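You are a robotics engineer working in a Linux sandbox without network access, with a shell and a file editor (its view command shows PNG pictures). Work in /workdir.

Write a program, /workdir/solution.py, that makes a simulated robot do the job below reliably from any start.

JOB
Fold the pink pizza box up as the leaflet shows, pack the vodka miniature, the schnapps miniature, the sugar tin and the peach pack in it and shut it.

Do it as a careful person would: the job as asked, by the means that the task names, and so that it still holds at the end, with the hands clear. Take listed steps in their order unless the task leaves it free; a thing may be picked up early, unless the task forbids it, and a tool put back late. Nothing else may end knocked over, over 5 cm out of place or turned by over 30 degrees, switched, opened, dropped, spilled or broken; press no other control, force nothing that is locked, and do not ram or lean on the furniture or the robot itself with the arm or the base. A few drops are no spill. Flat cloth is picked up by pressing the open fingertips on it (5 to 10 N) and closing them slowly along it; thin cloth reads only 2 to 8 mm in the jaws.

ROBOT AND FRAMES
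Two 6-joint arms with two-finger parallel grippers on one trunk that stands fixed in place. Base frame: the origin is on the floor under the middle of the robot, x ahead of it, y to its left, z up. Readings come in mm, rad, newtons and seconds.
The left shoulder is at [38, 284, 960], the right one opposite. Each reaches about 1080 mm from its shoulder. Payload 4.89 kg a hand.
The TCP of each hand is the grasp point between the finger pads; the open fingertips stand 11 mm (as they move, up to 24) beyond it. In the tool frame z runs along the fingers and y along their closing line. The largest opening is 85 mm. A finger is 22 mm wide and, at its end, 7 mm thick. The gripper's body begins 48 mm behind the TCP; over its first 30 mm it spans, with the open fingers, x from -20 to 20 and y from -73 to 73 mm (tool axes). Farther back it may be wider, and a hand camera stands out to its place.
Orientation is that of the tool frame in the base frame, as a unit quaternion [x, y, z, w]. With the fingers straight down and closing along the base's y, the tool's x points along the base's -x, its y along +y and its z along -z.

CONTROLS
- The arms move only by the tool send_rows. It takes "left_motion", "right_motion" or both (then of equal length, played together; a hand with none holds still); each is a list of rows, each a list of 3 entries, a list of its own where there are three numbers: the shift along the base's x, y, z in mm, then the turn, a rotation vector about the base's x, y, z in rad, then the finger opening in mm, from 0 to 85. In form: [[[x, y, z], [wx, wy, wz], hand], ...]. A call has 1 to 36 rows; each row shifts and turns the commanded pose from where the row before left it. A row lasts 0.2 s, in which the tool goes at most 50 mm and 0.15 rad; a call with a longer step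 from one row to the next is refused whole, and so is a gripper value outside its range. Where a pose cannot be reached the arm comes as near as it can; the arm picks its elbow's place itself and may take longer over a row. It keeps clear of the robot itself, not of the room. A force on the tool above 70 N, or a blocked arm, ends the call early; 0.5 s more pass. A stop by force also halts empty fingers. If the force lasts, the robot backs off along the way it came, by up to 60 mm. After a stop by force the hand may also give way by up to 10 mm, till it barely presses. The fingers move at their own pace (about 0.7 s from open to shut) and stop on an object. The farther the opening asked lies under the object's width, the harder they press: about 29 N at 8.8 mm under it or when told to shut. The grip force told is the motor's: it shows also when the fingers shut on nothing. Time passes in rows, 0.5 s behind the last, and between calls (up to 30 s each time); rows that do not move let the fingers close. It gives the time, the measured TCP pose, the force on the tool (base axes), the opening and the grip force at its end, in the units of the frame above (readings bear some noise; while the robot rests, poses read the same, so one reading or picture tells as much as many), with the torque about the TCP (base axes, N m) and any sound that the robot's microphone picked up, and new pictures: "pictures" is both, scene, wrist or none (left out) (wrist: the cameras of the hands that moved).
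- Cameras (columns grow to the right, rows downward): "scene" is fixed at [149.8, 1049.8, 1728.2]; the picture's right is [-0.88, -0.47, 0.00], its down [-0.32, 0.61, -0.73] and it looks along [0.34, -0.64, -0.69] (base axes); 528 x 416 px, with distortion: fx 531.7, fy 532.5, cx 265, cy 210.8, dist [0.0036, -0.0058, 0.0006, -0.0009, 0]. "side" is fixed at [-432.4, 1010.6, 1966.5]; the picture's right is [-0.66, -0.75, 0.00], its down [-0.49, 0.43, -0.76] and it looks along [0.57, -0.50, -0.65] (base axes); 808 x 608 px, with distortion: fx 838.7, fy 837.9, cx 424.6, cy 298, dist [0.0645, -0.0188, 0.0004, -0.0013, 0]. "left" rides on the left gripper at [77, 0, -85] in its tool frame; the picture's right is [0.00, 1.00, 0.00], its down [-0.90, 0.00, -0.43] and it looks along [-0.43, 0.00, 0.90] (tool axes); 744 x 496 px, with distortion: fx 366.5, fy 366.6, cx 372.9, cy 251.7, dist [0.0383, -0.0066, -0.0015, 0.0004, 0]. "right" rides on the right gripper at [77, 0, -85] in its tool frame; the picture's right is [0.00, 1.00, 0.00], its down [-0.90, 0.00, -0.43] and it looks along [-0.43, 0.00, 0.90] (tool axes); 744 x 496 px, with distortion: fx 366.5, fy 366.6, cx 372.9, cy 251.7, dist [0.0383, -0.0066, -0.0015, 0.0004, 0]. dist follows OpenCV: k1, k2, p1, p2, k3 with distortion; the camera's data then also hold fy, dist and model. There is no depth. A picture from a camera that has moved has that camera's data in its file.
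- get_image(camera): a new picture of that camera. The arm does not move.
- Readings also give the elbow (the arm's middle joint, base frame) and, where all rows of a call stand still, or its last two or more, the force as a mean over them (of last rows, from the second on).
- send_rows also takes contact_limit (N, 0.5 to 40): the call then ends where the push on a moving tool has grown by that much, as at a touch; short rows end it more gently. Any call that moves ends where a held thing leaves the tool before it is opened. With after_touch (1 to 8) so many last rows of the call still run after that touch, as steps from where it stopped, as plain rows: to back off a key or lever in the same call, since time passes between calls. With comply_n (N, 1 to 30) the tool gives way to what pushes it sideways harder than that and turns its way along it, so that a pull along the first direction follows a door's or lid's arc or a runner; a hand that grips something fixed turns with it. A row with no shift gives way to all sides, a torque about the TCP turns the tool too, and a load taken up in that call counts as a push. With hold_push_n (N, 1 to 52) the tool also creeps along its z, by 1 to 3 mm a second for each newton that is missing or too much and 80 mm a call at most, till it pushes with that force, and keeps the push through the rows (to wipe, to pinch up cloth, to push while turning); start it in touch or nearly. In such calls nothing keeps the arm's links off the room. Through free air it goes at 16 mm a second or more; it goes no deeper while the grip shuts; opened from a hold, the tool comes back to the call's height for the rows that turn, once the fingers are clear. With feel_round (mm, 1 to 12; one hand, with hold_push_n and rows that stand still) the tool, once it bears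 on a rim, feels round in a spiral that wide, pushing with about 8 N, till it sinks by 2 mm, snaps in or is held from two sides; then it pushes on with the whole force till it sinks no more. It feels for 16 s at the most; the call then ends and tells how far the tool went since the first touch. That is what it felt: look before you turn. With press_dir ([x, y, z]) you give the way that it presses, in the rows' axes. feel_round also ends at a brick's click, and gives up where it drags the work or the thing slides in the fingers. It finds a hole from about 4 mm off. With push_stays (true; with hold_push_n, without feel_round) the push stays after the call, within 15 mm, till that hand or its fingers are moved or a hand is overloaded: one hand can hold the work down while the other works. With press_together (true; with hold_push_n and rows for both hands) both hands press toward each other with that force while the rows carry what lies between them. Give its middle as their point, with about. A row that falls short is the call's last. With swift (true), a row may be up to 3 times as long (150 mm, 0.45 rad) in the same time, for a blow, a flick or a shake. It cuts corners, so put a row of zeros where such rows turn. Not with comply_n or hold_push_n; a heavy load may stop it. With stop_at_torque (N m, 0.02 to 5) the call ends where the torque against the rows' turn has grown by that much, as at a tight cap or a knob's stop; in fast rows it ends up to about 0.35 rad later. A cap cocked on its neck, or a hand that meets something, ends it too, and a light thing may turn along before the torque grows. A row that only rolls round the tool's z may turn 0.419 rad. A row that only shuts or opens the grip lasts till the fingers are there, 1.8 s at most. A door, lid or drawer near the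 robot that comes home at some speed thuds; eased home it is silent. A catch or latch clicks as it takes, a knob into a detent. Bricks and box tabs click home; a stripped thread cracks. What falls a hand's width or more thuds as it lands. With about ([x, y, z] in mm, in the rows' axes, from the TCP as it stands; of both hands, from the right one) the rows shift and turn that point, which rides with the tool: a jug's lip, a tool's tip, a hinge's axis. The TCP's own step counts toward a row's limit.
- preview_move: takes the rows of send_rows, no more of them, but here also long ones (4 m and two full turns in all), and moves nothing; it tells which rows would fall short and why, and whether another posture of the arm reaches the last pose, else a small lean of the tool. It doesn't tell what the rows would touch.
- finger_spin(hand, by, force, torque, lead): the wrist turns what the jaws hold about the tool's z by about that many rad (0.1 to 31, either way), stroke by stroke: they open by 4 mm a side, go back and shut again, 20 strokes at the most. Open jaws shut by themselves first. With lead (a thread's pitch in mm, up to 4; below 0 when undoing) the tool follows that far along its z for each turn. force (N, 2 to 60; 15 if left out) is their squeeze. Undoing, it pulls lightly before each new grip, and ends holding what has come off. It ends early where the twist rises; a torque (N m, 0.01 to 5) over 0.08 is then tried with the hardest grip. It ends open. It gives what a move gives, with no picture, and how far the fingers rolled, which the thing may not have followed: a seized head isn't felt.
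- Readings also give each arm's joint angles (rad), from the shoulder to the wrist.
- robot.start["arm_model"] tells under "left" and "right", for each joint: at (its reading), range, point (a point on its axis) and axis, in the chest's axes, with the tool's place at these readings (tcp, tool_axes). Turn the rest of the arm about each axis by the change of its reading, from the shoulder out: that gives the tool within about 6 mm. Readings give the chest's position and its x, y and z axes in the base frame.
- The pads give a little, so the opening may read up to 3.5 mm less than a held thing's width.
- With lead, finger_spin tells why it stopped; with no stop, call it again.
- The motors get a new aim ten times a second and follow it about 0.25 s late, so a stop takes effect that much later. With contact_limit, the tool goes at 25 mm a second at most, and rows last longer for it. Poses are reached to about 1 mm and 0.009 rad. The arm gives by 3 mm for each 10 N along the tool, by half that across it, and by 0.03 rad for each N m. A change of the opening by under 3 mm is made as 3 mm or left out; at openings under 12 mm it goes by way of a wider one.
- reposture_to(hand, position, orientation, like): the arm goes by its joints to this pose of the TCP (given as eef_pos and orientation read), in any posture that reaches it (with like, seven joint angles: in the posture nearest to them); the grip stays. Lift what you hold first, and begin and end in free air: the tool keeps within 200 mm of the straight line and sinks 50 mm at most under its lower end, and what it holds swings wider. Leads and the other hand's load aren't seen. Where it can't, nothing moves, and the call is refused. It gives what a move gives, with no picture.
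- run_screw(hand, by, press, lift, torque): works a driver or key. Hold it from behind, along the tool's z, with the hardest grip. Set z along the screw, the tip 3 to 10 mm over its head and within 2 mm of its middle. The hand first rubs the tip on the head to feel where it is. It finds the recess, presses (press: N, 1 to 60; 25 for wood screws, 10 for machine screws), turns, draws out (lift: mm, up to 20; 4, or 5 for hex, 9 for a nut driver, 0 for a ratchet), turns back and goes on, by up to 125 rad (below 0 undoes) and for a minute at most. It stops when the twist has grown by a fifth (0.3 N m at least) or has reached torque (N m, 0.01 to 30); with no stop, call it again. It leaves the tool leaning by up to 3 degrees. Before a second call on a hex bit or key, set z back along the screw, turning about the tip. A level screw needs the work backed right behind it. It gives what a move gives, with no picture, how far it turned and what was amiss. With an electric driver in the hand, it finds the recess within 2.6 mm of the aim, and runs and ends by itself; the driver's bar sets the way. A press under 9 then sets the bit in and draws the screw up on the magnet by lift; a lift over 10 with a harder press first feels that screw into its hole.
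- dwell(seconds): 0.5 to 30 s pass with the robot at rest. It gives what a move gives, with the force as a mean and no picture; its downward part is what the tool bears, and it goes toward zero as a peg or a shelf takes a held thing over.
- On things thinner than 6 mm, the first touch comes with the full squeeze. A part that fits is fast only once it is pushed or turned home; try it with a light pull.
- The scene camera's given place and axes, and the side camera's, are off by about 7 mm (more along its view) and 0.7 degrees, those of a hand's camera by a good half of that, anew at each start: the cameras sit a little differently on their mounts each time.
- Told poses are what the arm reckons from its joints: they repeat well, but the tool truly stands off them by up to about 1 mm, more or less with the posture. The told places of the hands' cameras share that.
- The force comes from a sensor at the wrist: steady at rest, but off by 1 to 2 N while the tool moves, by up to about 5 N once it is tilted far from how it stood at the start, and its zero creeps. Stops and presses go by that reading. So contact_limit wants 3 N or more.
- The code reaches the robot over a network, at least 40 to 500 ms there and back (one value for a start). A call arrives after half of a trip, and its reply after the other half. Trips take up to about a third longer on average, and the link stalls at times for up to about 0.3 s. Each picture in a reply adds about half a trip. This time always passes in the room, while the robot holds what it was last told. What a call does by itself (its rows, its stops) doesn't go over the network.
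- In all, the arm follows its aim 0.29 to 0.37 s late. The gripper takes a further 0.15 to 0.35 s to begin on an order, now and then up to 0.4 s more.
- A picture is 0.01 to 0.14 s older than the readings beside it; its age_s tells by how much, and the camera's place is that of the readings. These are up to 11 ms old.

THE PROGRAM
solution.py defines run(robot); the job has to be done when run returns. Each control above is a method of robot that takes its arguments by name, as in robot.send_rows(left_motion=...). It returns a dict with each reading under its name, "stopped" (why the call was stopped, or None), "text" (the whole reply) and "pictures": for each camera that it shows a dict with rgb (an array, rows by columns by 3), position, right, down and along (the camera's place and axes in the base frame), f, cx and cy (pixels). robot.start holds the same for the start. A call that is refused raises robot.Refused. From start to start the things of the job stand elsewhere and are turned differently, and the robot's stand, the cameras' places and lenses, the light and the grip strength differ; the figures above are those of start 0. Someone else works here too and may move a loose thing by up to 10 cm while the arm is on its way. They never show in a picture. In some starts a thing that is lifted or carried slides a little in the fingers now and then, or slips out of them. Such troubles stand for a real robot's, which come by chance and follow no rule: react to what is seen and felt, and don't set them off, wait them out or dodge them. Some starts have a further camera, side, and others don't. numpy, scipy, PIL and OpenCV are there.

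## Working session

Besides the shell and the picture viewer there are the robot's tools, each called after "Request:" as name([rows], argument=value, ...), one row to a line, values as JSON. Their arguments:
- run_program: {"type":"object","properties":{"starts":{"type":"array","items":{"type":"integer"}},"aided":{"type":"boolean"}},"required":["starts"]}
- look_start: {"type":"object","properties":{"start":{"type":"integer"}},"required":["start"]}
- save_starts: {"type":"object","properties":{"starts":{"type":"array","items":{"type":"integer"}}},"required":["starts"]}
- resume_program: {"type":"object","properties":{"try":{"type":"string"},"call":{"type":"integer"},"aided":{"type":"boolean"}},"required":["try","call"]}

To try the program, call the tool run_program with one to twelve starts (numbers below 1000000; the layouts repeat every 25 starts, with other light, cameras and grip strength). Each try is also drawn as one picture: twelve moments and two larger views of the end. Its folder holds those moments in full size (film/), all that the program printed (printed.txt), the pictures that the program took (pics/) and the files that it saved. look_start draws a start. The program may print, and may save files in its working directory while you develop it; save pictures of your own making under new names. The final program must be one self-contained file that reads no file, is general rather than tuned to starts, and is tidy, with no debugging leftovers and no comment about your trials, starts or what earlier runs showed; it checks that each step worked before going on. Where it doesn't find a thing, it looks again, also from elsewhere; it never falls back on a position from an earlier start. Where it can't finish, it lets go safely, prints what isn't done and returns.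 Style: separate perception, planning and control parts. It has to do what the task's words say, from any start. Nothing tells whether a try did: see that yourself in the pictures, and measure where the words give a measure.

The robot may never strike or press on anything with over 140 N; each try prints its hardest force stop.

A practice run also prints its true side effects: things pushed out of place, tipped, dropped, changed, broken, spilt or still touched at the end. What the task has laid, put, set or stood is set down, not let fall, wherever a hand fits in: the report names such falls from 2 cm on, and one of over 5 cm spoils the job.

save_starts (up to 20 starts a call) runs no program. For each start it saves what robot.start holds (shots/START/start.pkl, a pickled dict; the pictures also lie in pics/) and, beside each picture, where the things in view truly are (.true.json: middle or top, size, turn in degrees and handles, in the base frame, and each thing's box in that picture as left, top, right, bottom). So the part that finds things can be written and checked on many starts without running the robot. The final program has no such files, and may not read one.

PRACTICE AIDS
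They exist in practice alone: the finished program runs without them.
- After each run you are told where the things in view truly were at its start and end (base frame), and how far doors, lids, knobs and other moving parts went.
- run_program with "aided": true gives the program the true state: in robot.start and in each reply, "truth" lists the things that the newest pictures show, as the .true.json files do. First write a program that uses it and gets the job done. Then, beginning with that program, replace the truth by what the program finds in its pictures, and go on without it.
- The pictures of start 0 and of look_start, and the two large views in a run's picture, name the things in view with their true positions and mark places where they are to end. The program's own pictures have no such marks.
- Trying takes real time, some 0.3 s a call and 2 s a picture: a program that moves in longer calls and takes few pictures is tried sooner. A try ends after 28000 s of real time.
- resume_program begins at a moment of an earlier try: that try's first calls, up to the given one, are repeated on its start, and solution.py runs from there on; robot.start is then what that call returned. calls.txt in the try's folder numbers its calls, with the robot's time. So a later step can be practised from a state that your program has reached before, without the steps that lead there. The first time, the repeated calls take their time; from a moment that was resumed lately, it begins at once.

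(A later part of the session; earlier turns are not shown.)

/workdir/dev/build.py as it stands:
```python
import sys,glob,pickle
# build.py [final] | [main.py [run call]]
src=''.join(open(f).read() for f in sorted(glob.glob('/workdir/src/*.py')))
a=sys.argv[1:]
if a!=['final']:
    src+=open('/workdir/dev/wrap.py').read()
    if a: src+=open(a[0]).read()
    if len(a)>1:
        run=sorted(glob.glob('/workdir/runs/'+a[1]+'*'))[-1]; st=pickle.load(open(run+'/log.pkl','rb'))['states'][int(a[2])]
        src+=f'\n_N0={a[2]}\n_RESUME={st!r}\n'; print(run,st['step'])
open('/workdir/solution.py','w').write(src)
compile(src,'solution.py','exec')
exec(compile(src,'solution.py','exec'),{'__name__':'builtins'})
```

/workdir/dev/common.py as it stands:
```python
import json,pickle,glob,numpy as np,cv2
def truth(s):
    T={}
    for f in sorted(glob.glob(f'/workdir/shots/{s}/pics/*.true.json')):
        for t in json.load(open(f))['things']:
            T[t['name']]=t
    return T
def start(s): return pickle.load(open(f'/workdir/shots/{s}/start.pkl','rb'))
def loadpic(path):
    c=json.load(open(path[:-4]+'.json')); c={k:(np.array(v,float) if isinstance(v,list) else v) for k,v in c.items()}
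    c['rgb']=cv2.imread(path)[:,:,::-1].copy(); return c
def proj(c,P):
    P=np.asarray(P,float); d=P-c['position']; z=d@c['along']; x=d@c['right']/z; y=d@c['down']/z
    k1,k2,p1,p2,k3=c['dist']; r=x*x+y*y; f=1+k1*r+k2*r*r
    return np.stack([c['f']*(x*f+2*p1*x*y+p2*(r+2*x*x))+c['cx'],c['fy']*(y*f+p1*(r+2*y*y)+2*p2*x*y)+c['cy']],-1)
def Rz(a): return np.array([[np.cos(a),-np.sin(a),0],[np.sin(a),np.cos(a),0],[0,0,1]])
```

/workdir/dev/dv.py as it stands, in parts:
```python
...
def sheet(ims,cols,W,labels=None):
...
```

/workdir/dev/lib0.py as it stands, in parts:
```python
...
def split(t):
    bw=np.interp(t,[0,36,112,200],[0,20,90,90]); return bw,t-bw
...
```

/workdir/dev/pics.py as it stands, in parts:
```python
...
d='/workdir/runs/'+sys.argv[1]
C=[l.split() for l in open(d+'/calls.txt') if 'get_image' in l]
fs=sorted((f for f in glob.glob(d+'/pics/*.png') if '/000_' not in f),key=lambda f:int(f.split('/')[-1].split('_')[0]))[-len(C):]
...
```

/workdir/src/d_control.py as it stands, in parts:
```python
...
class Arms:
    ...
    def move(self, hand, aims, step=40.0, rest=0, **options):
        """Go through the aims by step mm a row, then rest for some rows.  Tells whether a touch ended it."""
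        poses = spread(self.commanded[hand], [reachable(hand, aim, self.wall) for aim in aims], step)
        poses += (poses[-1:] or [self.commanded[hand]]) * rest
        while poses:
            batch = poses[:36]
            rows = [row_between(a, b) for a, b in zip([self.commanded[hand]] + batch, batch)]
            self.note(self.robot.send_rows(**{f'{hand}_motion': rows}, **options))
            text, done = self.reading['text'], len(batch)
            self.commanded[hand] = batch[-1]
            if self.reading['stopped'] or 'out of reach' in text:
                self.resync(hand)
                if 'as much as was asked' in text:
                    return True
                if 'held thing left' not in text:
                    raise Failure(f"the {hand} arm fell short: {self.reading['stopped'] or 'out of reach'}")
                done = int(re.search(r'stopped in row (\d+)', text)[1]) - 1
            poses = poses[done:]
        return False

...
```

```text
truly, at the start (base frame, mm): pink pizza box middle [774.0, 200.0, 741.0], turned 18.0 degrees; vodka miniature middle [822.0, -77.0, 750.0], turned -49.0 degrees; pink pizza box inside top [773.0, 201.0, 743.0], turned 18.0 degrees; schnapps miniature middle [920.0, -117.0, 750.0], turned 14.0 degrees; sugar tin middle [990.0, 39.0, 750.0], turned -153.0 degrees; peach pack middle [1011.0, -104.0, 750.0], turned -12.0 degrees; pink pizza box left back ear middle [618.0, 270.0, 741.0], turned to 0.0 degrees (shut 90.0, open 0.0); pink pizza box left side middle [654.0, 160.0, 741.0], turned to 0.0 degrees (shut 90.0, open 0.0); pink pizza box left lid wing middle [592.0, 383.0, 741.0], turned to 0.0 degrees (shut 90.0, open 0.0); pink pizza box left front ear middle [691.0, 49.0, 741.0], turned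 to -0.0 degrees (shut 90.0, open 0.0); pink pizza box back wall middle [738.0, 310.0, 741.0], turned to -0.0 degrees (shut 90.0, open 0.0); pink pizza box inner wall middle [827.0, 36.0, 741.0], turned to 0.0 degrees (shut 90.0, open 0.0); pink pizza box lid middle [703.0, 416.0, 741.0], turned to 0.0 degrees (shut 90.0, open 0.0); pink pizza box wall top middle [819.0, 62.0, 741.0], turned to -0.0 degrees (shut 90.0, open 0.0); pink pizza box front wall middle [810.0, 89.0, 741.0], turned to -0.0 degrees (shut 90.0, open 0.0); pink pizza box lid flap middle [670.0, 517.0, 741.0], turned to 0.0 degrees (shut 90.0, open 0.0)
truly, at the end (base frame, mm): pink pizza box middle [796.0, 103.0, 741.0], turned 17.0 degrees; vodka miniature middle [752.0, 130.0, 753.0], turned -72.0 degrees; pink pizza box inside top [796.0, 105.0, 743.0], turned 17.0 degrees; schnapps miniature middle [768.0, 68.0, 753.0], turned 107.0 degrees; sugar tin middle [826.0, 156.0, 753.0], turned -165.0 degrees; peach pack middle [851.0, 94.0, 753.0], turned -72.0 degrees; pink pizza box left side middle [699.0, 73.0, 766.0], turned to 89.7 degrees (shut 90.0, open 0.0); pink pizza box left lid wing middle [703.0, 79.0, 770.0], turned to 92.2 degrees (shut 90.0, open 0.0); pink pizza box left front ear middle [753.0, -3.0, 766.0], turned to 89.6 degrees (shut 90.0, open 0.0)
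truly, parts that move: pink pizza box left back ear turns from 90 (shut) to 0 (open) degrees: 0 at the start, -30.3 to 154.4 on the way, 89.4 at the end; pink pizza box left side turns from 90 (shut) to 0 (open) degrees: 0 at the start, 0 to 147.3 on the way, 89.7 at the end; pink pizza box left lid wing turns from 90 (shut) to 0 (open) degrees: 0 at the start, 0 to 156.7 on the way, 92.2 at the end; pink pizza box left front ear turns from 90 (shut) to 0 (open) degrees: -0 at the start, -30.4 to 139.9 on the way, 89.6 at the end; pink pizza box back wall turns from 90 (shut) to 0 (open) degrees: -0 at the start, -0.3 to 90.5 on the way, 87.5 at the end; pink pizza box inner wall turns from 90 (shut) to 0 (open) degrees: 0 at the start, 0 to 110.4 on the way, 90.7 at the end; pink pizza box lid turns from 90 (shut) to 0 (open) degrees: 0 at the start, 0 to 93.3 on the way, 93.3 at the end; pink pizza box wall top turns from 90 (shut) to 0 (open) degrees: -0 at the start, -0 to 97.1 on the way, 88.5 at the end
The box is folded, packed and shut.

start 219: the program ran to its end; ended at 974 s after 395 calls; force stops 0; side effects: none; picture: runs/063_start219/film.png
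truly, at the start (base frame, mm): pink pizza box middle [671.0, 263.0, 741.0], turned 36.0 degrees; vodka miniature middle [678.0, -27.0, 750.0], turned 3.0 degrees; pink pizza box inside top [670.0, 264.0, 743.0], turned 36.0 degrees; schnapps miniature middle [793.0, -112.0, 750.0], turned -17.0 degrees; sugar tin middle [936.0, 70.0, 750.0], turned -35.0 degrees; peach pack middle [912.0, -45.0, 750.0], turned -23.0 degrees; pink pizza box right back ear middle [705.0, 430.0, 741.0], turned to 0.0 degrees (shut 90.0, open 0.0); pink pizza box right side middle [773.0, 337.0, 741.0], turned to 0.0 degrees (shut 90.0, open 0.0); pink pizza box back wall middle [603.0, 357.0, 741.0], turned to -0.0 degrees (shut 90.0, open 0.0); leaflet middle [977.0, 417.0, 873.0], turned -59.0 degrees; pink pizza box right lid wing middle [630.0, 518.0, 741.0], turned to 0.0 degrees (shut 90.0, open 0.0); pink pizza box right front ear middle [842.0, 242.0, 741.0], turned to -0.0 degrees (shut 90.0, open 0.0); pink pizza box lid middle [538.0, 447.0, 741.0], turned to 0.0 degrees (shut 90.0, open 0.0); pink pizza box front wall middle [739.0, 169.0, 741.0], turned to -0.0 degrees (shut 90.0, open 0.0); pink pizza box wall top middle [756.0, 146.0, 741.0], turned to -0.0 degrees (shut 90.0, open 0.0); pink pizza box left back ear middle [501.0, 283.0, 741.0], turned to 0.0 degrees (shut 90.0, open 0.0)
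truly, at the end (base frame, mm): pink pizza box middle [714.0, 192.0, 741.0], turned 35.0 degrees; vodka miniature middle [664.0, 205.0, 753.0], turned -55.0 degrees; pink pizza box inside top [713.0, 193.0, 743.0], turned 35.0 degrees; schnapps miniature middle [699.0, 150.0, 753.0], turned -55.0 degrees; sugar tin middle [727.0, 253.0, 753.0], turned -1.0 degrees; peach pack middle [770.0, 200.0, 753.0], turned -54.0 degrees; pink pizza box left side middle [631.0, 134.0, 766.0], turned to 90.2 degrees (shut 90.0, open 0.0); pink pizza box left lid wing middle [633.0, 140.0, 770.0], turned to 93.2 degrees (shut 90.0, open 0.0); pink pizza box left front ear middle [706.0, 78.0, 766.0], turned to 89.6 degrees (shut 90.0, open 0.0)
truly, parts that move: pink pizza box right back ear turns from 90 (shut) to 0 (open) degrees: 0 at the start, -38.3 to 153.3 on the way, 89.9 at the end; pink pizza box right side turns from 90 (shut) to 0 (open) degrees: 0 at the start, 0 to 149.2 on the way, 90.2 at the end; pink pizza box back wall turns from 90 (shut) to 0 (open) degrees: -0 at the start, -0 to 90.5 on the way, 87.5 at the end; pink pizza box right lid wing turns from 90 (shut) to 0 (open) degrees: 0 at the start, 0 to 159.6 on the way, 93.9 at the end; pink pizza box right front ear turns from 90 (shut) to 0 (open) degrees: -0 at the start, -38.3 to 138.5 on the way, 89.6 at the end; pink pizza box lid turns from 90 (shut) to 0 (open) degrees: 0 at the start, 0 to 93.5 on the way, 93.5 at the end; pink pizza box front wall turns from 90 (shut) to 0 (open) degrees: -0 at the start, -0 to 91 on the way, 89.4 at the end; pink pizza box wall top turns from 90 (shut) to 0 (open) degrees: -0 at the start, -0 to 96.9 on the way, 89.4 at the end
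The box is folded, packed and shut.

start 221: the program ran to its end; ended at 793 s after 330 calls; force stops 0; side effects: none; picture: runs/063_start221/film.png
truly, at the start (base frame, mm): pink pizza box middle [706.0, 195.0, 741.0], turned 52.0 degrees; vodka miniature middle [685.0, -90.0, 750.0], turned -45.0 degrees; pink pizza box inside top [704.0, 196.0, 743.0], turned 52.0 degrees; schnapps miniature middle [779.0, -239.0, 750.0], turned -142.0 degrees; sugar tin middle [855.0, -57.0, 750.0], turned -68.0 degrees; peach pack middle [1020.0, -137.0, 750.0], turned 84.0 degrees; pink pizza box back wall middle [614.0, 267.0, 741.0], turned to -0.0 degrees (shut 90.0, open 0.0); pink pizza box left back ear middle [537.0, 167.0, 741.0], turned to 0.0 degrees (shut 90.0, open 0.0); pink pizza box lid middle [527.0, 335.0, 741.0], turned to 0.0 degrees (shut 90.0, open 0.0); pink pizza box left lid wing middle [453.0, 245.0, 741.0], turned to 0.0 degrees (shut 90.0, open 0.0); pink pizza box left side middle [628.0, 96.0, 741.0], turned to 0.0 degrees (shut 90.0, open 0.0); pink pizza box right back ear middle [692.0, 366.0, 741.0], turned to 0.0 degrees (shut 90.0, open 0.0); pink pizza box right lid wing middle [596.0, 428.0, 741.0], turned to 0.0 degrees (shut 90.0, open 0.0); pink pizza box lid flap middle [443.0, 401.0, 741.0], turned to 0.0 degrees (shut 90.0, open 0.0); pink pizza box right side middle [783.0, 294.0, 741.0], turned to 0.0 degrees (shut 90.0, open 0.0); pink pizza box front wall middle [797.0, 123.0, 741.0], turned to -0.0 degrees (shut 90.0, open 0.0)
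truly, at the end (base frame, mm): pink pizza box middle [706.0, 191.0, 741.0], turned 51.0 degrees; vodka miniature middle [685.0, -90.0, 750.0], turned -45.0 degrees; pink pizza box inside top [705.0, 193.0, 743.0], turned 51.0 degrees; schnapps miniature middle [779.0, -239.0, 750.0], turned -142.0 degrees; sugar tin middle [855.0, -57.0, 750.0], turned -68.0 degrees; peach pack middle [1020.0, -137.0, 750.0], turned 84.0 degrees; pink pizza box lid flap middle [477.0, 379.0, 869.0], turned to 18.5 degrees (shut 90.0, open 0.0); pink pizza box right lid wing middle [610.0, 393.0, 827.0], turned to 95.1 degrees (shut 90.0, open 0.0); pink pizza box lid middle [544.0, 324.0, 809.0], turned to 3.9 degrees (shut 90.0, open 0.0); pink pizza box left side middle [642.0, 113.0, 766.0], turned to 89.4 degrees (shut 90.0, open 0.0); pink pizza box left lid wing middle [489.0, 246.0, 827.0], turned to 94.3 degrees (shut 90.0, open 0.0); pink pizza box left back ear middle [592.0, 189.0, 766.0], turned to 91.9 degrees (shut 90.0, open 0.0); pink pizza box left front ear middle [729.0, 79.0, 766.0], turned to 89.6 degrees (shut 90.0, open 0.0)
truly, parts that move: pink pizza box back wall turns from 90 (shut) to 0 (open) degrees: -0 at the start, -0.1 to 90.5 on the way, 27.4 at the end; pink pizza box left back ear turns from 90 (shut) to 0 (open) degrees: 0 at the start, -31 to 156.4 on the way, 91.9 at the end; pink pizza box lid turns from 90 (shut) to 0 (open) degrees: 0 at the start, 0 to 23.3 on the way, 3.9 at the end; pink pizza box left lid wing turns from 90 (shut) to 0 (open) degrees: 0 at the start, 0 to 158.8 on the way, 94.3 at the end; pink pizza box left side turns from 90 (shut) to 0 (open) degrees: 0 at the start, 0 to 147.5 on the way, 89.4 at the end; pink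 pizza box right back ear turns from 90 (shut) to 0 (open) degrees: 0 at the start, -37.6 to 153.2 on the way, 90.1 at the end; pink pizza box right lid wing turns from 90 (shut) to 0 (open) degrees: 0 at the start, 0 to 160.1 on the way, 95.1 at the end; pink pizza box lid flap turns from 90 (shut) to 0 (open) degrees: 0 at the start, 0 to 41 on the way, 18.5 at the end
Trying to lock the front wall: the inner wall did not go down.
Trying to fold the flap: the box was not found.
Trying to fold the flap: the box was not found.
Trying to fold the flap: the box was not found.
Trying to fold the flap: the box was not found.
Trying to fold the flap: the box was not found.
Trying to fold the flap: the box was not found.
Not done: fold the flap, pack the vodka miniature, pack the schnapps miniature, pack the sugar tin, pack the peach pack, shut the lid.
```

```bash
cd /workdir && cat dev/pics.py; sed -n 222,275p runs/063_start210/calls.txt | tr '\n' ';' | sed 's/send_rows/m/g; s/get_image/PIC/g; s/ s / /g'; echo; ls runs/063_start210/pics | tail -50 | tr '\n' ' '
```

```text
from dv import *
# pics.py RUN from_time count [cols] : the program's pictures from that time on
d='/workdir/runs/'+sys.argv[1]
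C=[l.split() for l in open(d+'/calls.txt') if 'get_image' in l]
fs=sorted((f for f in glob.glob(d+'/pics/*.png') if '/000_' not in f),key=lambda f:int(f.split('/')[-1].split('_')[0]))[-len(C):]
P=[(c,f) for c,f in zip(C,fs) if float(c[1])>=float(sys.argv[2])][:int(sys.argv[3])]
sheet([cv2.imread(f) for c,f in P],4,330,[f"{c[0]} {c[1]}s" for c,f in P])
222 545.4 m;223 545.5 PIC;224 549.6 m;225 552.8 m;226 556.0 m;227 560.3 m;228 560.4 PIC;229 564.8 m;230 566.8 m;231 568.3 m;232 571.9 m;233 572.0 PIC;234 574.0 m;235 575.8 m;236 577.4 m;237 580.7 m;238 583.5 m;239 586.0 m;240 591.1 m;241 593.3 m;242 601.4 dwell;243 605.0 m;244 606.5 m;245 606.5 PIC;246 610.6 m;247 613.7 m;248 618.0 m;249 621.5 m;250 621.6 PIC;251 626.0 m;252 628.1 m;253 629.5 m;254 632.2 m;255 639.4 m;256 641.7 m;257 649.7 dwell;258 652.5 m;259 654.0 m;260 654.0 PIC;261 658.2 m;262 661.2 m;263 665.5 m;264 668.9 m;265 669.0 PIC;266 673.4 m;267 675.5 m;268 676.9 m;269 679.6 m;270 686.8 m;271 689.1 m;272 697.1 dwell;273 700.0 m;274 701.5 m;275 701.5 PIC;
191_left.json 191_left.png 196_right.json 196_right.png 201_left.json 201_left.png 208_left.json 208_left.png 213_right.json 213_right.png 218_left.json 218_left.png 229_right.json 229_right.png 234_left.json 234_left.png 243_right.json 243_right.png 246_right.json 246_right.png 252_left.json 252_left.png 265_left.json 265_left.png 270_left.json 270_left.png 276_right.json 276_right.png 289_right.json 289_right.png 294_left.json 294_left.png 305_right.json 305_right.png 310_left.json 310_left.png 321_right.json 321_right.png 327_left.json 327_left.png 337_right.json 337_right.png 343_left.json 343_left.png 354_right.json 354_right.png 359_left.json 359_left.png 370_right.json 370_right.png 
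```

```bash
cd /workdir/dev && cat dv.py | head -40; python3 - <<'E'
from dv import *
d='/workdir/runs/063_start210/pics/'
fs=['270_left','276_right','289_right','305_right']
sheet([cv2.imread(d+f+'.png') for f in fs],2,620,fs)
E
```

```text
import sys,glob,pickle,json
sys.path.insert(0,'/workdir/dev')
from common import *
for f in sorted(glob.glob('/workdir/src/*.py')): exec(compile(open(f).read(),f,'exec'))
np.set_printoptions(precision=1,suppress=True,linewidth=200)
def rundir(r): return '/workdir/runs/'+r if '_' in r else sorted(glob.glob('/workdir/runs/'+r+'*'))[-1]
def logged(r):
    d=rundir(r); L=pickle.load(open(d+'/log.pkl','rb'))['views']
    fs=sorted((f for f in glob.glob(d+'/pics/*.png') if '/000_' not in f),key=lambda f:int(f.split('/')[-1].split('_')[0]))[-len(L):]
    for v,f in zip(L,fs): v['file']=f; assert v['camera'] in f.split('/')[-1]
    return L
def mkview(v,mount=None):
    return View(v['camera'],loadpic(v['file']),np.array(v['mounts'].get(v['camera'],np.zeros(6))) if mount is None else mount)
def draw(view,box,span=3):
    im=np.clip(view.rgb[:,:,::-1],0,255).astype('u1').copy()
    for p in expected_outline(box,view).pixels: cv2.circle(im,tuple(int(round(x)) for x in p),1,(0,255,255),-1)
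    for p in seen_outline(box,view,span).pixels: cv2.circle(im,tuple(int(round(x)) for x in p),1,(255,0,0),-1)
    return im
def sheet(ims,cols,W,labels=None):
    Hh=W*2//3; out=[]
    for i,im in enumerate(ims):
        k=min(W/im.shape[1],Hh/im.shape[0]); im=cv2.resize(im,None,fx=k,fy=k,interpolation=cv2.INTER_AREA)[:Hh,:W]
        c=np.zeros((Hh,W,3),'u1'); c[:im.shape[0],:im.shape[1]]=im
        if labels: cv2.putText(c,str(labels[i]),(4,14),0,0.45,(0,255,0))
        out.append(c)
    while len(out)%cols: out.append(np.zeros((Hh,W,3),'u1'))
    cv2.imwrite('/workdir/dev/m.png',np.vstack([np.hstack(out[i:i+cols]) for i in range(0,len(out),cols)]))
```

View /workdir/dev/m.png

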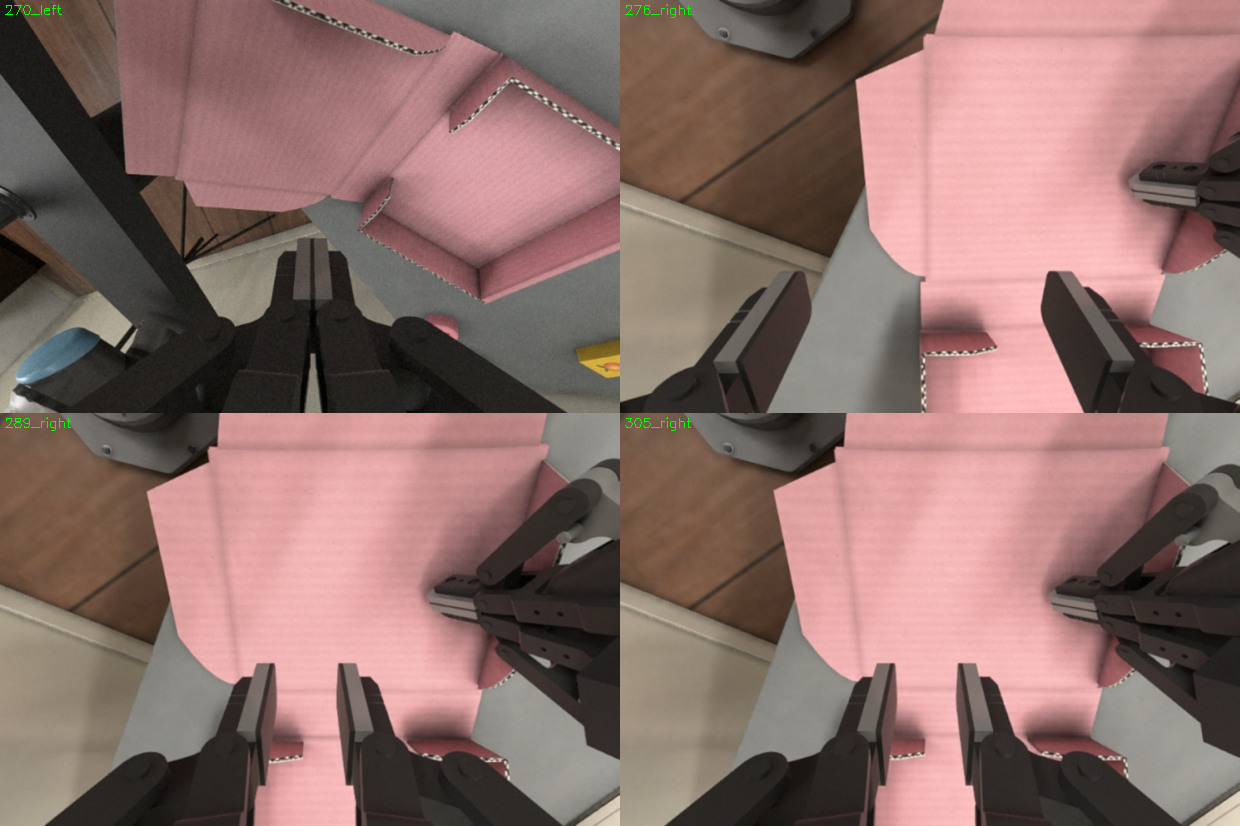

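```bash
cd /workdir; awk '/^   #/{on=index($0,"left wing")>0} on' runs/058_start60/log.txt | cut -c1-190 | sed -n 7,18p; cd dev; python3 - <<'E'
from dv import *
d='/workdir/runs/063_start221/pics/'
fs=sorted((f for f in glob.glob(d+'*.png')),key=lambda f:int(f.split('/')[-1].split('_')[0]))
print([f.split('/')[-1][:-4] for f in fs[-42:]])
fs=fs[-6:]
sheet([cv2.imread(f) for f in fs],3,430,[f.split('/')[-1] for f in fs])
E
```

```text
234 634s view_from:1<find_box:3 R[-100.6 224.8 112.9] p0 g84.9 F[-1. 0.2 -0.2] r3.5 T-133 err[0.5 10.1 -0.1]+0.3 tilt31
235 0s view_from:2<find_box:3 PIC right err[0.5 10.1 -0.1]+0.3 tilt31
236 637s touch_down:2<catch_edge:4 R[-101. 226.3 8.1] p-0 g84.9 F[-0.1 0.5 0.1] r3.4 T15 err[0.5 9. -0.1]+0.3 tilt31
237 639s touch_down:3<catch_edge:4 R[-100.7 224.7 0. ] p0 g85.1 F[-0.4 0.1 0.1] r3.6 T-35 err[0.5 9. -0.1]+0.3 tilt31
238 641s catch_edge:7<fold_panel:3 R[-97.6 224.8 -0.9] p0 g86.5/2 F[-10.3 -0.9 5.2] r3.6 T-190 err[0.5 9. -0.1]+0.3 tilt31
239 645s press:2<press:1 R[-89.8 225.8 21.4] p0 g85.6 F[-13.9 2.2 0.3] r2.9 T176 err[0.5 8.8 -0.1]+0.1 tilt31 LW=29
240 647s catch_edge:9<fold_panel:3 R[-97.3 224.9 -0.9] p-0 g86.5/2 F[-9.1 -0.1 2.1] r3.4 T-104 err[0.5 8.8 -0.1]+0.1 tilt31 LW=9
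241 650s press:2<press:1 R[-88.6 225.5 19.3] p-0 g85.6 F[-10.8 1.9 -1. ] r3.1 T-2 err[0.5 8.8 -0.1]+0.1 tilt31 LW=33
242 655s fold_panel:6<fold_on_lid:8 R[-88.6 224.8 28.5] p0 g24.8 F[-2.8 0.9 -2. ] err[0.5 8.8 -0.1]+0.1 tilt31 LW=85
243 658s fold_panel:7<fold_on_lid:8 R[-57.6 225.2 9.9] p-0 g24.8/2 F[-4.2 0.4 3.8] err[0.5 8.8 -0.1]+0.1 tilt31 LW=165
244 666s wait:1<fold_panel:9 L[49.8 224.7 7.2] p28 g0.0 F[-2.6 3.1 38.4]R[-57.4 225.1 9.6] p0 g24.8 F[-3.7 0.6 3.2] err[0.5 8.8 -0.1]+0.1 tilt31 LW=166
245 670s fold_panel:10<fold_on_lid:8 R[-99.6 224.3 110.7] p-0 g24.4 F[-0.4 0.3 -0.8] err[0.5 8.8 -0.1]+0.1 tilt31 LW=99
['226_left', '231_right', '236_left', '247_right', '252_left', '261_right', '264_right', '270_left', '283_left', '288_left', '294_right', '307_right', '312_right', '314_right', '316_right', '318_right', '320_right', '324_right', '326_right', '328_right', '330_right', '332_right', '335_right', '337_right', '339_right', '341_right', '343_right', '346_right', '348_right', '351_right', '353_right', '355_right', '358_right', '360_right', '362_right', '364_right', '366_right', '369_right', '371_right', '373_right', '375_right', '378_right']
```

View /workdir/dev/m.png

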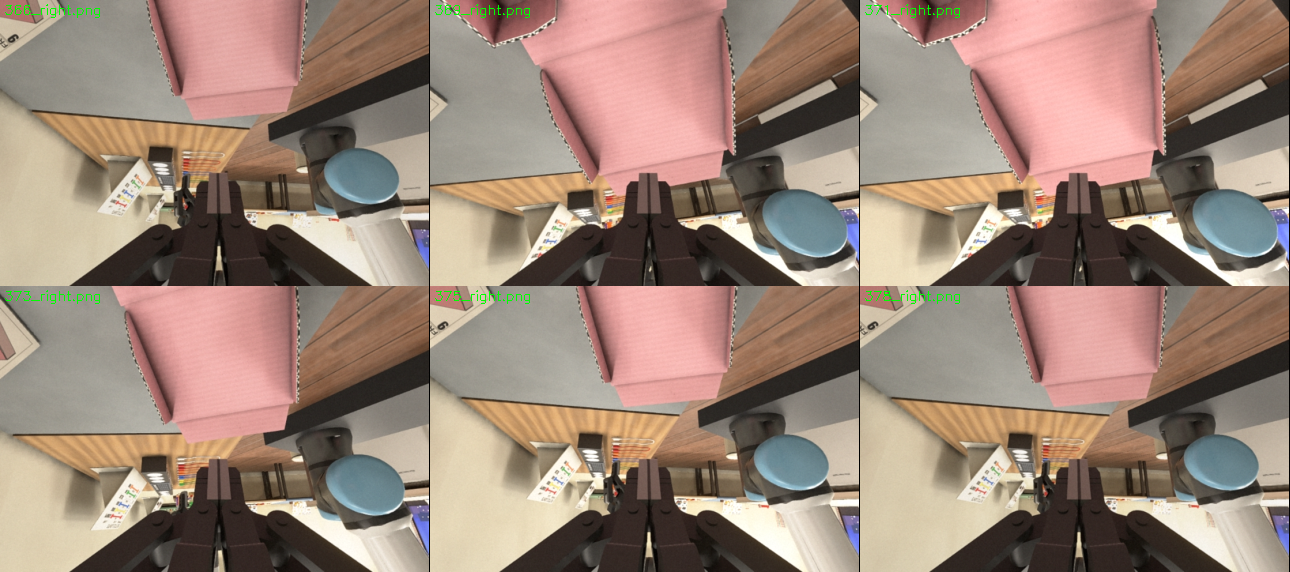

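```bash
cd /workdir && python3 dev/build.py
```

```text
(no output)
```

Request:
run_program(starts=[210,211,221], aided=true)

```text
start 210: the program ran to its end; ended at 919 s after 385 calls; force stops 1, the hardest at 90 N; side effects: none; picture: runs/064_start210/film.png
truly, at the start (base frame, mm): pink pizza box middle [694.0, 90.0, 741.0], turned 58.0 degrees; vodka miniature middle [955.0, -63.0, 750.0], turned -110.0 degrees; pink pizza box inside top [693.0, 91.0, 743.0], turned 58.0 degrees; schnapps miniature middle [735.0, -294.0, 750.0], turned -95.0 degrees; sugar tin middle [696.0, -206.0, 750.0], turned 164.0 degrees; peach pack middle [915.0, -174.0, 750.0], turned 147.0 degrees; pink pizza box back wall middle [595.0, 151.0, 741.0], turned to -0.0 degrees (shut 90.0, open 0.0); pink pizza box lid middle [501.0, 210.0, 741.0], turned to 0.0 degrees (shut 90.0, open 0.0); pink pizza box left back ear middle [530.0, 44.0, 741.0], turned to 0.0 degrees (shut 90.0, open 0.0); pink pizza box left lid wing middle [437.0, 112.0, 741.0], turned to 0.0 degrees (shut 90.0, open 0.0); pink pizza box right lid wing middle [559.0, 310.0, 741.0], turned to 0.0 degrees (shut 90.0, open 0.0); pink pizza box right back ear middle [662.0, 258.0, 741.0], turned to 0.0 degrees (shut 90.0, open 0.0); pink pizza box lid flap middle [410.0, 265.0, 741.0], turned to 0.0 degrees (shut 90.0, open 0.0); pink pizza box left side middle [628.0, -17.0, 741.0], turned to 0.0 degrees (shut 90.0, open 0.0); pink pizza box right side middle [760.0, 198.0, 741.0], turned to 0.0 degrees (shut 90.0, open 0.0); pink pizza box left front ear middle [728.0, -79.0, 741.0], turned to -0.0 degrees (shut 90.0, open 0.0)
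truly, at the end (base frame, mm): pink pizza box middle [703.0, 84.0, 741.0], turned 58.0 degrees; vodka miniature middle [650.0, 74.0, 753.0], turned -31.0 degrees; pink pizza box inside top [701.0, 85.0, 743.0], turned 58.0 degrees; schnapps miniature middle [703.0, 39.0, 753.0], turned -32.0 degrees; sugar tin middle [690.0, 148.0, 753.0], turned -139.0 degrees; peach pack middle [750.0, 113.0, 753.0], turned -32.0 degrees; pink pizza box left side middle [648.0, -2.0, 766.0], turned to 89.8 degrees (shut 90.0, open 0.0); pink pizza box left lid wing middle [648.0, 6.0, 770.0], turned to 94.4 degrees (shut 90.0, open 0.0); pink pizza box left back ear middle [588.0, 69.0, 766.0], turned to 89.4 degrees (shut 90.0, open 0.0); pink pizza box left front ear middle [739.0, -24.0, 766.0], turned to 89.6 degrees (shut 90.0, open 0.0); pink pizza box back wall middle [624.0, 134.0, 766.0], turned to 87.5 degrees (shut 90.0, open 0.0); pink pizza box lid middle [697.0, 88.0, 789.0], turned to 93.5 degrees (shut 90.0, open 0.0); pink pizza box wall top middle [778.0, 37.0, 790.0], turned to 94.7 degrees (shut 90.0, open 0.0); pink pizza box lid flap middle [771.0, 42.0, 767.0], turned to 86.2 degrees (shut 90.0, open 0.0); pink pizza box inner wall middle [774.0, 39.0, 766.0], turned to 84.4 degrees (shut 90.0, open 0.0); pink pizza box front wall middle [780.0, 35.0, 766.0], turned to 89.5 degrees (shut 90.0, open 0.0)
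truly, parts that move: pink pizza box back wall turns from 90 (shut) to 0 (open) degrees: -0 at the start, -0.9 to 90.6 on the way, 87.5 at the end; pink pizza box lid turns from 90 (shut) to 0 (open) degrees: 0 at the start, -0.3 to 93.5 on the way, 93.5 at the end; pink pizza box left back ear turns from 90 (shut) to 0 (open) degrees: 0 at the start, -35.8 to 155.1 on the way, 89.4 at the end; pink pizza box left lid wing turns from 90 (shut) to 0 (open) degrees: 0 at the start, 0 to 160.2 on the way, 94.4 at the end; pink pizza box right lid wing turns from 90 (shut) to 0 (open) degrees: 0 at the start, 0 to 159 on the way, 93.6 at the end; pink pizza box right back ear turns from 90 (shut) to 0 (open) degrees: 0 at the start, -43.7 to 155.1 on the way, 91.4 at the end; pink pizza box lid flap turns from 90 (shut) to 0 (open) degrees: 0 at the start, 0 to 129.2 on the way, 86.2 at the end; pink pizza box left side turns from 90 (shut) to 0 (open) degrees: 0 at the start, 0 to 148.6 on the way, 89.8 at the end
Trying to fold the left back ear: the left arm fell short: stopped in row 8 (right hand): the force on the tool passed its limit at 90 N (the readings are from after the stop); the commanded pose is now the measured one.
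The box is folded, packed and shut.
calls 385 cpu 31

start 211: the program ran to its end; ended at 984 s after 382 calls; force stops 0; side effects: none; picture: runs/064_start211/film.png
truly, at the start (base frame, mm): pink pizza box middle [732.0, 120.0, 741.0], turned 15.0 degrees; vodka miniature middle [783.0, -152.0, 750.0], turned -59.0 degrees; pink pizza box inside top [731.0, 121.0, 743.0], turned 15.0 degrees; schnapps miniature middle [826.0, -301.0, 750.0], turned -143.0 degrees; sugar tin middle [675.0, -139.0, 750.0], turned 44.0 degrees; peach pack middle [954.0, -156.0, 750.0], turned 143.0 degrees; pink pizza box left back ear middle [580.0, 199.0, 741.0], turned to 0.0 degrees (shut 90.0, open 0.0); pink pizza box left lid wing middle [560.0, 313.0, 741.0], turned to 0.0 degrees (shut 90.0, open 0.0); pink pizza box left side middle [610.0, 87.0, 741.0], turned to 0.0 degrees (shut 90.0, open 0.0); pink pizza box back wall middle [702.0, 232.0, 741.0], turned to -0.0 degrees (shut 90.0, open 0.0); pink pizza box left front ear middle [640.0, -26.0, 741.0], turned to -0.0 degrees (shut 90.0, open 0.0); pink pizza box lid middle [673.0, 339.0, 741.0], turned to 0.0 degrees (shut 90.0, open 0.0); pink pizza box lid flap middle [646.0, 442.0, 741.0], turned to 0.0 degrees (shut 90.0, open 0.0); pink pizza box inner wall middle [776.0, -46.0, 741.0], turned to 0.0 degrees (shut 90.0, open 0.0); pink pizza box wall top middle [769.0, -20.0, 741.0], turned to -0.0 degrees (shut 90.0, open 0.0)
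truly, at the end (base frame, mm): pink pizza box middle [752.0, 22.0, 741.0], turned 14.0 degrees; vodka miniature middle [707.0, 55.0, 753.0], turned -75.0 degrees; pink pizza box inside top [752.0, 24.0, 743.0], turned 14.0 degrees; schnapps miniature middle [722.0, -13.0, 753.0], turned -75.0 degrees; sugar tin middle [786.0, 76.0, 753.0], turned 49.0 degrees; peach pack middle [806.0, 13.0, 753.0], turned 105.0 degrees; pink pizza box left side middle [654.0, -2.0, 766.0], turned to 89.9 degrees (shut 90.0, open 0.0); pink pizza box left lid wing middle [659.0, 3.0, 770.0], turned to 94.1 degrees (shut 90.0, open 0.0); pink pizza box left front ear middle [704.0, -81.0, 766.0], turned to 89.6 degrees (shut 90.0, open 0.0); pink pizza box left back ear middle [659.0, 90.0, 766.0], turned to 89.4 degrees (shut 90.0, open 0.0); pink pizza box wall top middle [774.0, -63.0, 791.0], turned to 88.9 degrees (shut 90.0, open 0.0); pink pizza box lid flap middle [772.0, -55.0, 768.0], turned to 86.3 degrees (shut 90.0, open 0.0); pink pizza box inner wall middle [773.0, -60.0, 767.0], turned to 90.3 degrees (shut 90.0, open 0.0); pink pizza box front wall middle [775.0, -67.0, 766.0], turned to 89.4 degrees (shut 90.0, open 0.0); pink pizza box lid middle [751.0, 29.0, 789.0], turned to 93.3 degrees (shut 90.0, open 0.0); pink pizza box back wall middle [730.0, 112.0, 766.0], turned to 87.5 degrees (shut 90.0, open 0.0)
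truly, parts that move: pink pizza box left back ear turns from 90 (shut) to 0 (open) degrees: 0 at the start, -36.8 to 154.4 on the way, 89.4 at the end; pink pizza box left lid wing turns from 90 (shut) to 0 (open) degrees: 0 at the start, 0 to 159.3 on the way, 94.1 at the end; pink pizza box left side turns from 90 (shut) to 0 (open) degrees: 0 at the start, 0 to 148.8 on the way, 89.9 at the end; pink pizza box back wall turns from 90 (shut) to 0 (open) degrees: -0 at the start, -0.3 to 90.5 on the way, 87.5 at the end; pink pizza box left front ear turns from 90 (shut) to 0 (open) degrees: -0 at the start, -36.9 to 138.6 on the way, 89.6 at the end; pink pizza box lid turns from 90 (shut) to 0 (open) degrees: 0 at the start, 0 to 93.4 on the way, 93.3 at the end; pink pizza box lid flap turns from 90 (shut) to 0 (open) degrees: 0 at the start, 0 to 129 on the way, 86.3 at the end; pink pizza box inner wall turns from 90 (shut) to 0 (open) degrees: 0 at the start, 0 to 110 on the way, 90.3 at the end
The box is folded, packed and shut.
calls 382 cpu 31

start 221: the program ran to its end; ended at 948 s after 388 calls; force stops 0; side effects: none; picture: runs/064_start221/film.png
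truly, at the start (base frame, mm): pink pizza box middle [706.0, 195.0, 741.0], turned 52.0 degrees; vodka miniature middle [685.0, -90.0, 750.0], turned -45.0 degrees; pink pizza box inside top [704.0, 196.0, 743.0], turned 52.0 degrees; schnapps miniature middle [779.0, -239.0, 750.0], turned -142.0 degrees; sugar tin middle [855.0, -57.0, 750.0], turned -68.0 degrees; peach pack middle [1020.0, -137.0, 750.0], turned 84.0 degrees; pink pizza box back wall middle [614.0, 267.0, 741.0], turned to -0.0 degrees (shut 90.0, open 0.0); pink pizza box left back ear middle [537.0, 167.0, 741.0], turned to 0.0 degrees (shut 90.0, open 0.0); pink pizza box lid middle [527.0, 335.0, 741.0], turned to 0.0 degrees (shut 90.0, open 0.0); pink pizza box left lid wing middle [453.0, 245.0, 741.0], turned to 0.0 degrees (shut 90.0, open 0.0); pink pizza box left side middle [628.0, 96.0, 741.0], turned to 0.0 degrees (shut 90.0, open 0.0); pink pizza box right back ear middle [692.0, 366.0, 741.0], turned to 0.0 degrees (shut 90.0, open 0.0); pink pizza box right lid wing middle [596.0, 428.0, 741.0], turned to 0.0 degrees (shut 90.0, open 0.0); pink pizza box lid flap middle [443.0, 401.0, 741.0], turned to 0.0 degrees (shut 90.0, open 0.0); pink pizza box right side middle [783.0, 294.0, 741.0], turned to 0.0 degrees (shut 90.0, open 0.0); pink pizza box front wall middle [797.0, 123.0, 741.0], turned to -0.0 degrees (shut 90.0, open 0.0)
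truly, at the end (base frame, mm): pink pizza box middle [704.0, 189.0, 741.0], turned 53.0 degrees; vodka miniature middle [649.0, 183.0, 753.0], turned -37.0 degrees; pink pizza box inside top [703.0, 190.0, 743.0], turned 53.0 degrees; schnapps miniature middle [699.0, 143.0, 753.0], turned -37.0 degrees; sugar tin middle [694.0, 250.0, 753.0], turned -14.0 degrees; peach pack middle [751.0, 211.0, 753.0], turned 143.0 degrees; pink pizza box left side middle [642.0, 108.0, 766.0], turned to 89.4 degrees (shut 90.0, open 0.0); pink pizza box left lid wing middle [643.0, 115.0, 770.0], turned to 92.8 degrees (shut 90.0, open 0.0); pink pizza box left back ear middle [589.0, 184.0, 766.0], turned to 89.4 degrees (shut 90.0, open 0.0); pink pizza box left front ear middle [730.0, 78.0, 766.0], turned to 89.6 degrees (shut 90.0, open 0.0)
truly, parts that move: pink pizza box back wall turns from 90 (shut) to 0 (open) degrees: -0 at the start, -0.1 to 90.6 on the way, 87.5 at the end; pink pizza box left back ear turns from 90 (shut) to 0 (open) degrees: 0 at the start, -32.2 to 155.2 on the way, 89.4 at the end; pink pizza box lid turns from 90 (shut) to 0 (open) degrees: 0 at the start, 0 to 93.4 on the way, 93.3 at the end; pink pizza box left lid wing turns from 90 (shut) to 0 (open) degrees: 0 at the start, 0 to 157.6 on the way, 92.8 at the end; pink pizza box left side turns from 90 (shut) to 0 (open) degrees: 0 at the start, 0 to 147.7 on the way, 89.4 at the end; pink pizza box right back ear turns from 90 (shut) to 0 (open) degrees: 0 at the start, -46.3 to 154 on the way, 90.5 at the end; pink pizza box right lid wing turns from 90 (shut) to 0 (open) degrees: 0 at the start, 0 to 160.7 on the way, 94.8 at the end; pink pizza box lid flap turns from 90 (shut)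 to 0 (open) degrees: 0 at the start, 0 to 128.5 on the way, 86.4 at the end
The box is folded, packed and shut.
calls 388 cpu 32
```

```bash
cd /workdir; awk '/^   #/{on=index($0,"left back ear")>0} on' runs/064_start210/log.txt | cut -c1-200 | head -32; echo; awk '/^   #/{on=index($0,"left wing")>0} on' runs/064_start210/log.txt | cut -c1-170 | sed -n 7,15p; echo;  awk '/^   #/{on=index($0,"lock the front")>0} on' runs/064_start210/log.txt | cut -c1-190 | tail -20
```

```text
   # fold the left back ear cpu 7
162 395s view_from:1<find_box:3 R[-0.3 -45.1 119.3] p22 g0.0 F[-0.8 -0.6 1.1] err[-0.4 0.3 -0.7]-0.2
163 0s view_from:2<find_box:3 PIC right err[-0.4 0.3 -0.7]-0.2
164 397s hold:5<fold_ear:9 R[1.2 -46.5 13.8] p22 g0.0 F[-3.7 1.4 13.2] err[-1.2 3.5 -0.7]-0.3 WT=93 IW=86
165 399s press:2<hold:7 R[2.3 -48. 12.7] p21 g0.0 F[-5.8 3.8 28.9] err[-1.1 3.3 -0.7]-0.3 tilt1 WT=95 IW=84 BW=-1
166 401s press:2<hold:9 R[2.4 -47.6 12.5] p21 g0.0 F[-4.9 2.7 31.4] err[-0.9 3.5 -0.7]-0.4
167 402s view_from:1<look:2 L[136.3 400.4 159.4] p1 g0.0 F[0.2 0. 0.1] ['stopped in row 8 (right hand): the force on the tool passed its limit at 90 N (the readings are from after the'] err[-0.6 -0.4 
168 406s park:9<clear_hands:3 L[280. 553.1 200.4] p0 g85.3 F[0.7 -0.2 0.2] err[-0.8 -0.5 -0.7]-0.6
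169 409s park:9<clear_hands:3 R[-350.7 108.3 209.2] p-0 g85.0 F[0.3 0.3 0.3] err[-1. -0.6 -0.7]-0.7
170 413s view_from:1<find_box:3 R[-0.4 -44.5 119.3] p22 g0.0 F[-0.8 -0.6 1.3] err[-0.8 -0.5 -0.7]-0.6
171 0s view_from:2<find_box:3 PIC right err[-0.8 -0.5 -0.7]-0.6
172 415s hold:5<fold_ear:9 R[0.6 -45. 9.3] p22 g0.0 F[-0.7 -0.7 1.3] err[-1.5 0.1 -0.7]-0.5
173 417s press:2<hold:7 R[0.9 -44.7 6.6] p22 g0.0 F[-6.8 7. 29.7] err[-1.3 -0.9 -0.7]-0.7
174 418s press:2<hold:9 R[0.9 -44.8 6.5] p22 g0.0 F[-1.3 -0.6 29.7] err[-1.3 -0.9 -0.7]-0.7
175 423s view_from:1<look:2 L[-143.8 106.3 110.9] p6 g0.0 F[1. -0.2 -0.1] err[-1.3 -0.9 -0.7]-0.7
176 0s view_from:2<look:2 PIC left err[-1.3 -0.9 -0.7]-0.7
177 425s fold_ear:19 L[-143.2 106.8 22.7] p6 g0.0 F[0.6 0.4 0.7] err[1. -0.5 -0.7]-0.3
178 429s fold_ear:20 L[-68.6 57. 29.2] p6 g0.0 F[1.4 0.6 0.4] err[1. -0.5 -0.7]-0.3 LBE=155
179 437s wait:1<fold_ear:21 L[-68.6 57. 29.2] p6 g0.0 F[1.4 0.3 0.2]R[3.5 -44.4 6.5] p22 g0.0 F[-1.3 -0.5 29.7] err[1. -0.5 -0.7]-0.3
180 439s fold_ear:22 L[-73.4 121.3 110.1] p6 g0.0 F[0.3 0.1 -0.2] err[1. -0.5 -0.7]-0.3 LBE=92
181 440s view_from:1<look:2 L[-60. 90.3 130.2] p0 g0.0 F[0.5 -0. -0.2] err[1. -0.5 -0.7]-0.3
182 0s view_from:2<look:2 PIC left err[1. -0.5 -0.7]-0.3
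183 445s park:9<clear_hands:3 L[273.7 561.9 199.6] p0 g85.3 F[0.7 -0. 0.1] err[0.8 -0.3 -0.7]-0.3
184 449s park:9<clear_hands:3 R[-352.2 110.4 200.3] p-0 g85.3 F[0.2 -0.1 0.7] err[-0.3 -0.1 -0.7]-0.5

243 596s view_from:1<find_box:3 R[-101.1 225.1 112.5] p0 g85.3 F[0.1 -0.5 0.2] r3.1 T32 err[0.7 9.7 -0.7]-0.0 tilt30
244 0s view_from:2<find_box:3 PIC right err[0.7 9.7 -0.7]-0.0 tilt30
245 598s touch_down:2<catch_edge:4 R[-99.8 224.9 8.3] p-0 g85.3 F[0.1 -0.4 0.4] r3.6 T44 err[-0.1 10.3 -0.7]+0.3 tilt30
246 599s touch_down:3<catch_edge:4 R[-100.2 224.4 3.4] p-0 g85.3 F[0.2 -0.2 0.6] r3.4 T36 err[-0.1 10.3 -0.7]+0.3 tilt30
247 601s catch_edge:7<fold_panel:3 R[-96.3 225.3 2.9] p-0 g85.3 F[-2.3 0.2 4.7] r3.2 T256 err[-0.1 10.3 -0.7]+0.3 tilt30
248 604s press:2<press:1 R[-88.7 225.3 24.7] p0 g85.7 F[-11.9 -0.5 1.6] r2.9 T216 err[-0.1 10.3 -0.7]+0.3 tilt30 LW=33
249 607s catch_edge:9<fold_panel:3 R[-94.5 225.2 3.2] p0 g85.3 F[-3. -1.1 3. ] r3.4 T166 err[-0. 10.1 -0.7]+0.1 tilt30 LW=11
250 609s press:2<press:1 R[-85.9 225.1 22.2] p0 g85.7 F[-7.6 -0.3 -0.1] r3.3 T66 err[-0. 10.1 -0.7]+0.1 tilt30 LW=40
251 614s fold_panel:6<fold_on_lid:8 R[-88.6 225.6 31.6] p0 g24.8 F[-2.6 1. -1.1] err[-0. 10.1 -0.7]+0.1 tilt30 LW=86

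127 297s roll_down:4<lock_front:5 R[-0.1 -204.8 38. ] p0 g0.0 F[-0.1 0. 0.4] err[1. 1.1 -0.7]-0.3 vodk[-16. -356. 9.]y280t0
128 305s roll_down:6<lock_front:5 R[1.2 -61.4 60.8] p-0 g0.0 F[-1.7 0.3 5.5] err[1. 1.1 -0.7]-0.3 LS=85 LFE=97 RFE=97 FW=90 WT=67 IW=10
129 307s roll_down:6<lock_front:5 R[1. -60.7 57.4] p-0 g0.0 F[-2.1 0.7 5.2] err[1. 1.1 -0.7]-0.3 LS=86 WT=72
130 314s roll_down:7<lock_front:5 R[1.4 -82.6 49.1] p-0 g54.7 F[-1. 0.6 4.4] err[1. 1.1 -0.7]-0.3 LS=89 RS=89 LFE=94 RFE=94 FW=88 WT=88
131 318s roll_down:8<lock_front:5 R[2. -80.4 24.2] p-0 g24.8/10 F[0.3 -8.4 1.2] ['stopped in row 18 (right hand): the held thing left the tool; the commanded pose is now the measured one'] e
132 322s roll_down:8<lock_front:5 R[1.5 -83.6 23.3] p0 g19.4/18 F[3.2 -4.7 11. ] err[1. 1.1 -0.7]-0.3 FW=89 WT=96 IW=62
133 324s pinch_front:2<lock_front:6 R[1.5 -83.7 23.4] p0 g19.1/36 F[3.2 -5.5 8.5] err[1. 1.1 -0.7]-0.3 WT=93 IW=66
134 326s press:2<press:1 R[1.3 -86. 23.4] p0 g17.3/31 F[0.4 10.4 3.5] err[0.9 0.1 -0.7]-0.2 WT=86 IW=78
135 327s press:2<press:1 R[1.3 -86.9 23.6] p-0 g16.6/27 F[3. 16.7 0.3] err[1.1 -0.7 -0.7]-0.4 WT=83 IW=82
136 330s press:2<press:1 R[1.1 -93.2 24.1] p-0 g9.7/30 F[0.9 20.5 -1.4] err[0.8 -3.5 -0.7]-0.2 FW=90 WT=70 IW=110
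137 332s press:2<press:1 R[1.2 -93.1 24.1] p-0 g9.7/35 F[3.9 2.6 2.9] err[0.7 -3.4 -0.7]-0.3 WT=71 IW=109
138 334s grip:3<let_go_of_front:1 R[0.9 -93.2 24.7] p-0 g29.9 F[0.1 -0. 0.3] err[1. -3.2 -0.7]-0.3 WT=76 IW=103
139 336s let_go_of_front:2<pinch_front:9 R[0.1 -88.5 76.2] p-0 g29.9 F[-0.1 -0.2 0. ] err[1.2 -3.1 -0.7]-0.3 WT=77 IW=102
140 337s view_from:1<look:2 R[-0.5 -109.7 129.9] p0 g29.9 F[0. 0.1 0.1] err[1. -2.4 -0.7]-0.4
141 0s view_from:2<look:2 PIC right err[1. -2.4 -0.7]-0.4
142 339s press_tabs_home:2<lock_front:7 R[0.6 -86.4 80.3] p-0 g0.0 F[0. 0. 0.1] err[0.7 1.3 -0.7]-0.3
143 341s press_tabs_home:3<lock_front:7 R[-0.5 -85.7 55.9] p0 g0.0 F[0.1 -0.3 0.5] err[0.7 1.3 -0.7]-0.3
144 344s press:2<press:1 R[0. -85.8 51.9] p0 g0.0 F[-5. 3. 23.3] ['heard: click, click'] err[0.7 1.3 -0.7]-0.3 WT=88 IW=91
145 348s park:9<clear_hands:3 R[-347.4 109.3 198.9] p-0 g85.3 F[0.2 -0.1 -0.1] err[0.6 1.5 -0.7]-0.2
146 352s park:9<clear_hands:3 L[284.2 549.8 200.3] p0 g85.3 F[0.6 -0.4 0.6] err[0.8 6.6 -0.7]+0.0
```

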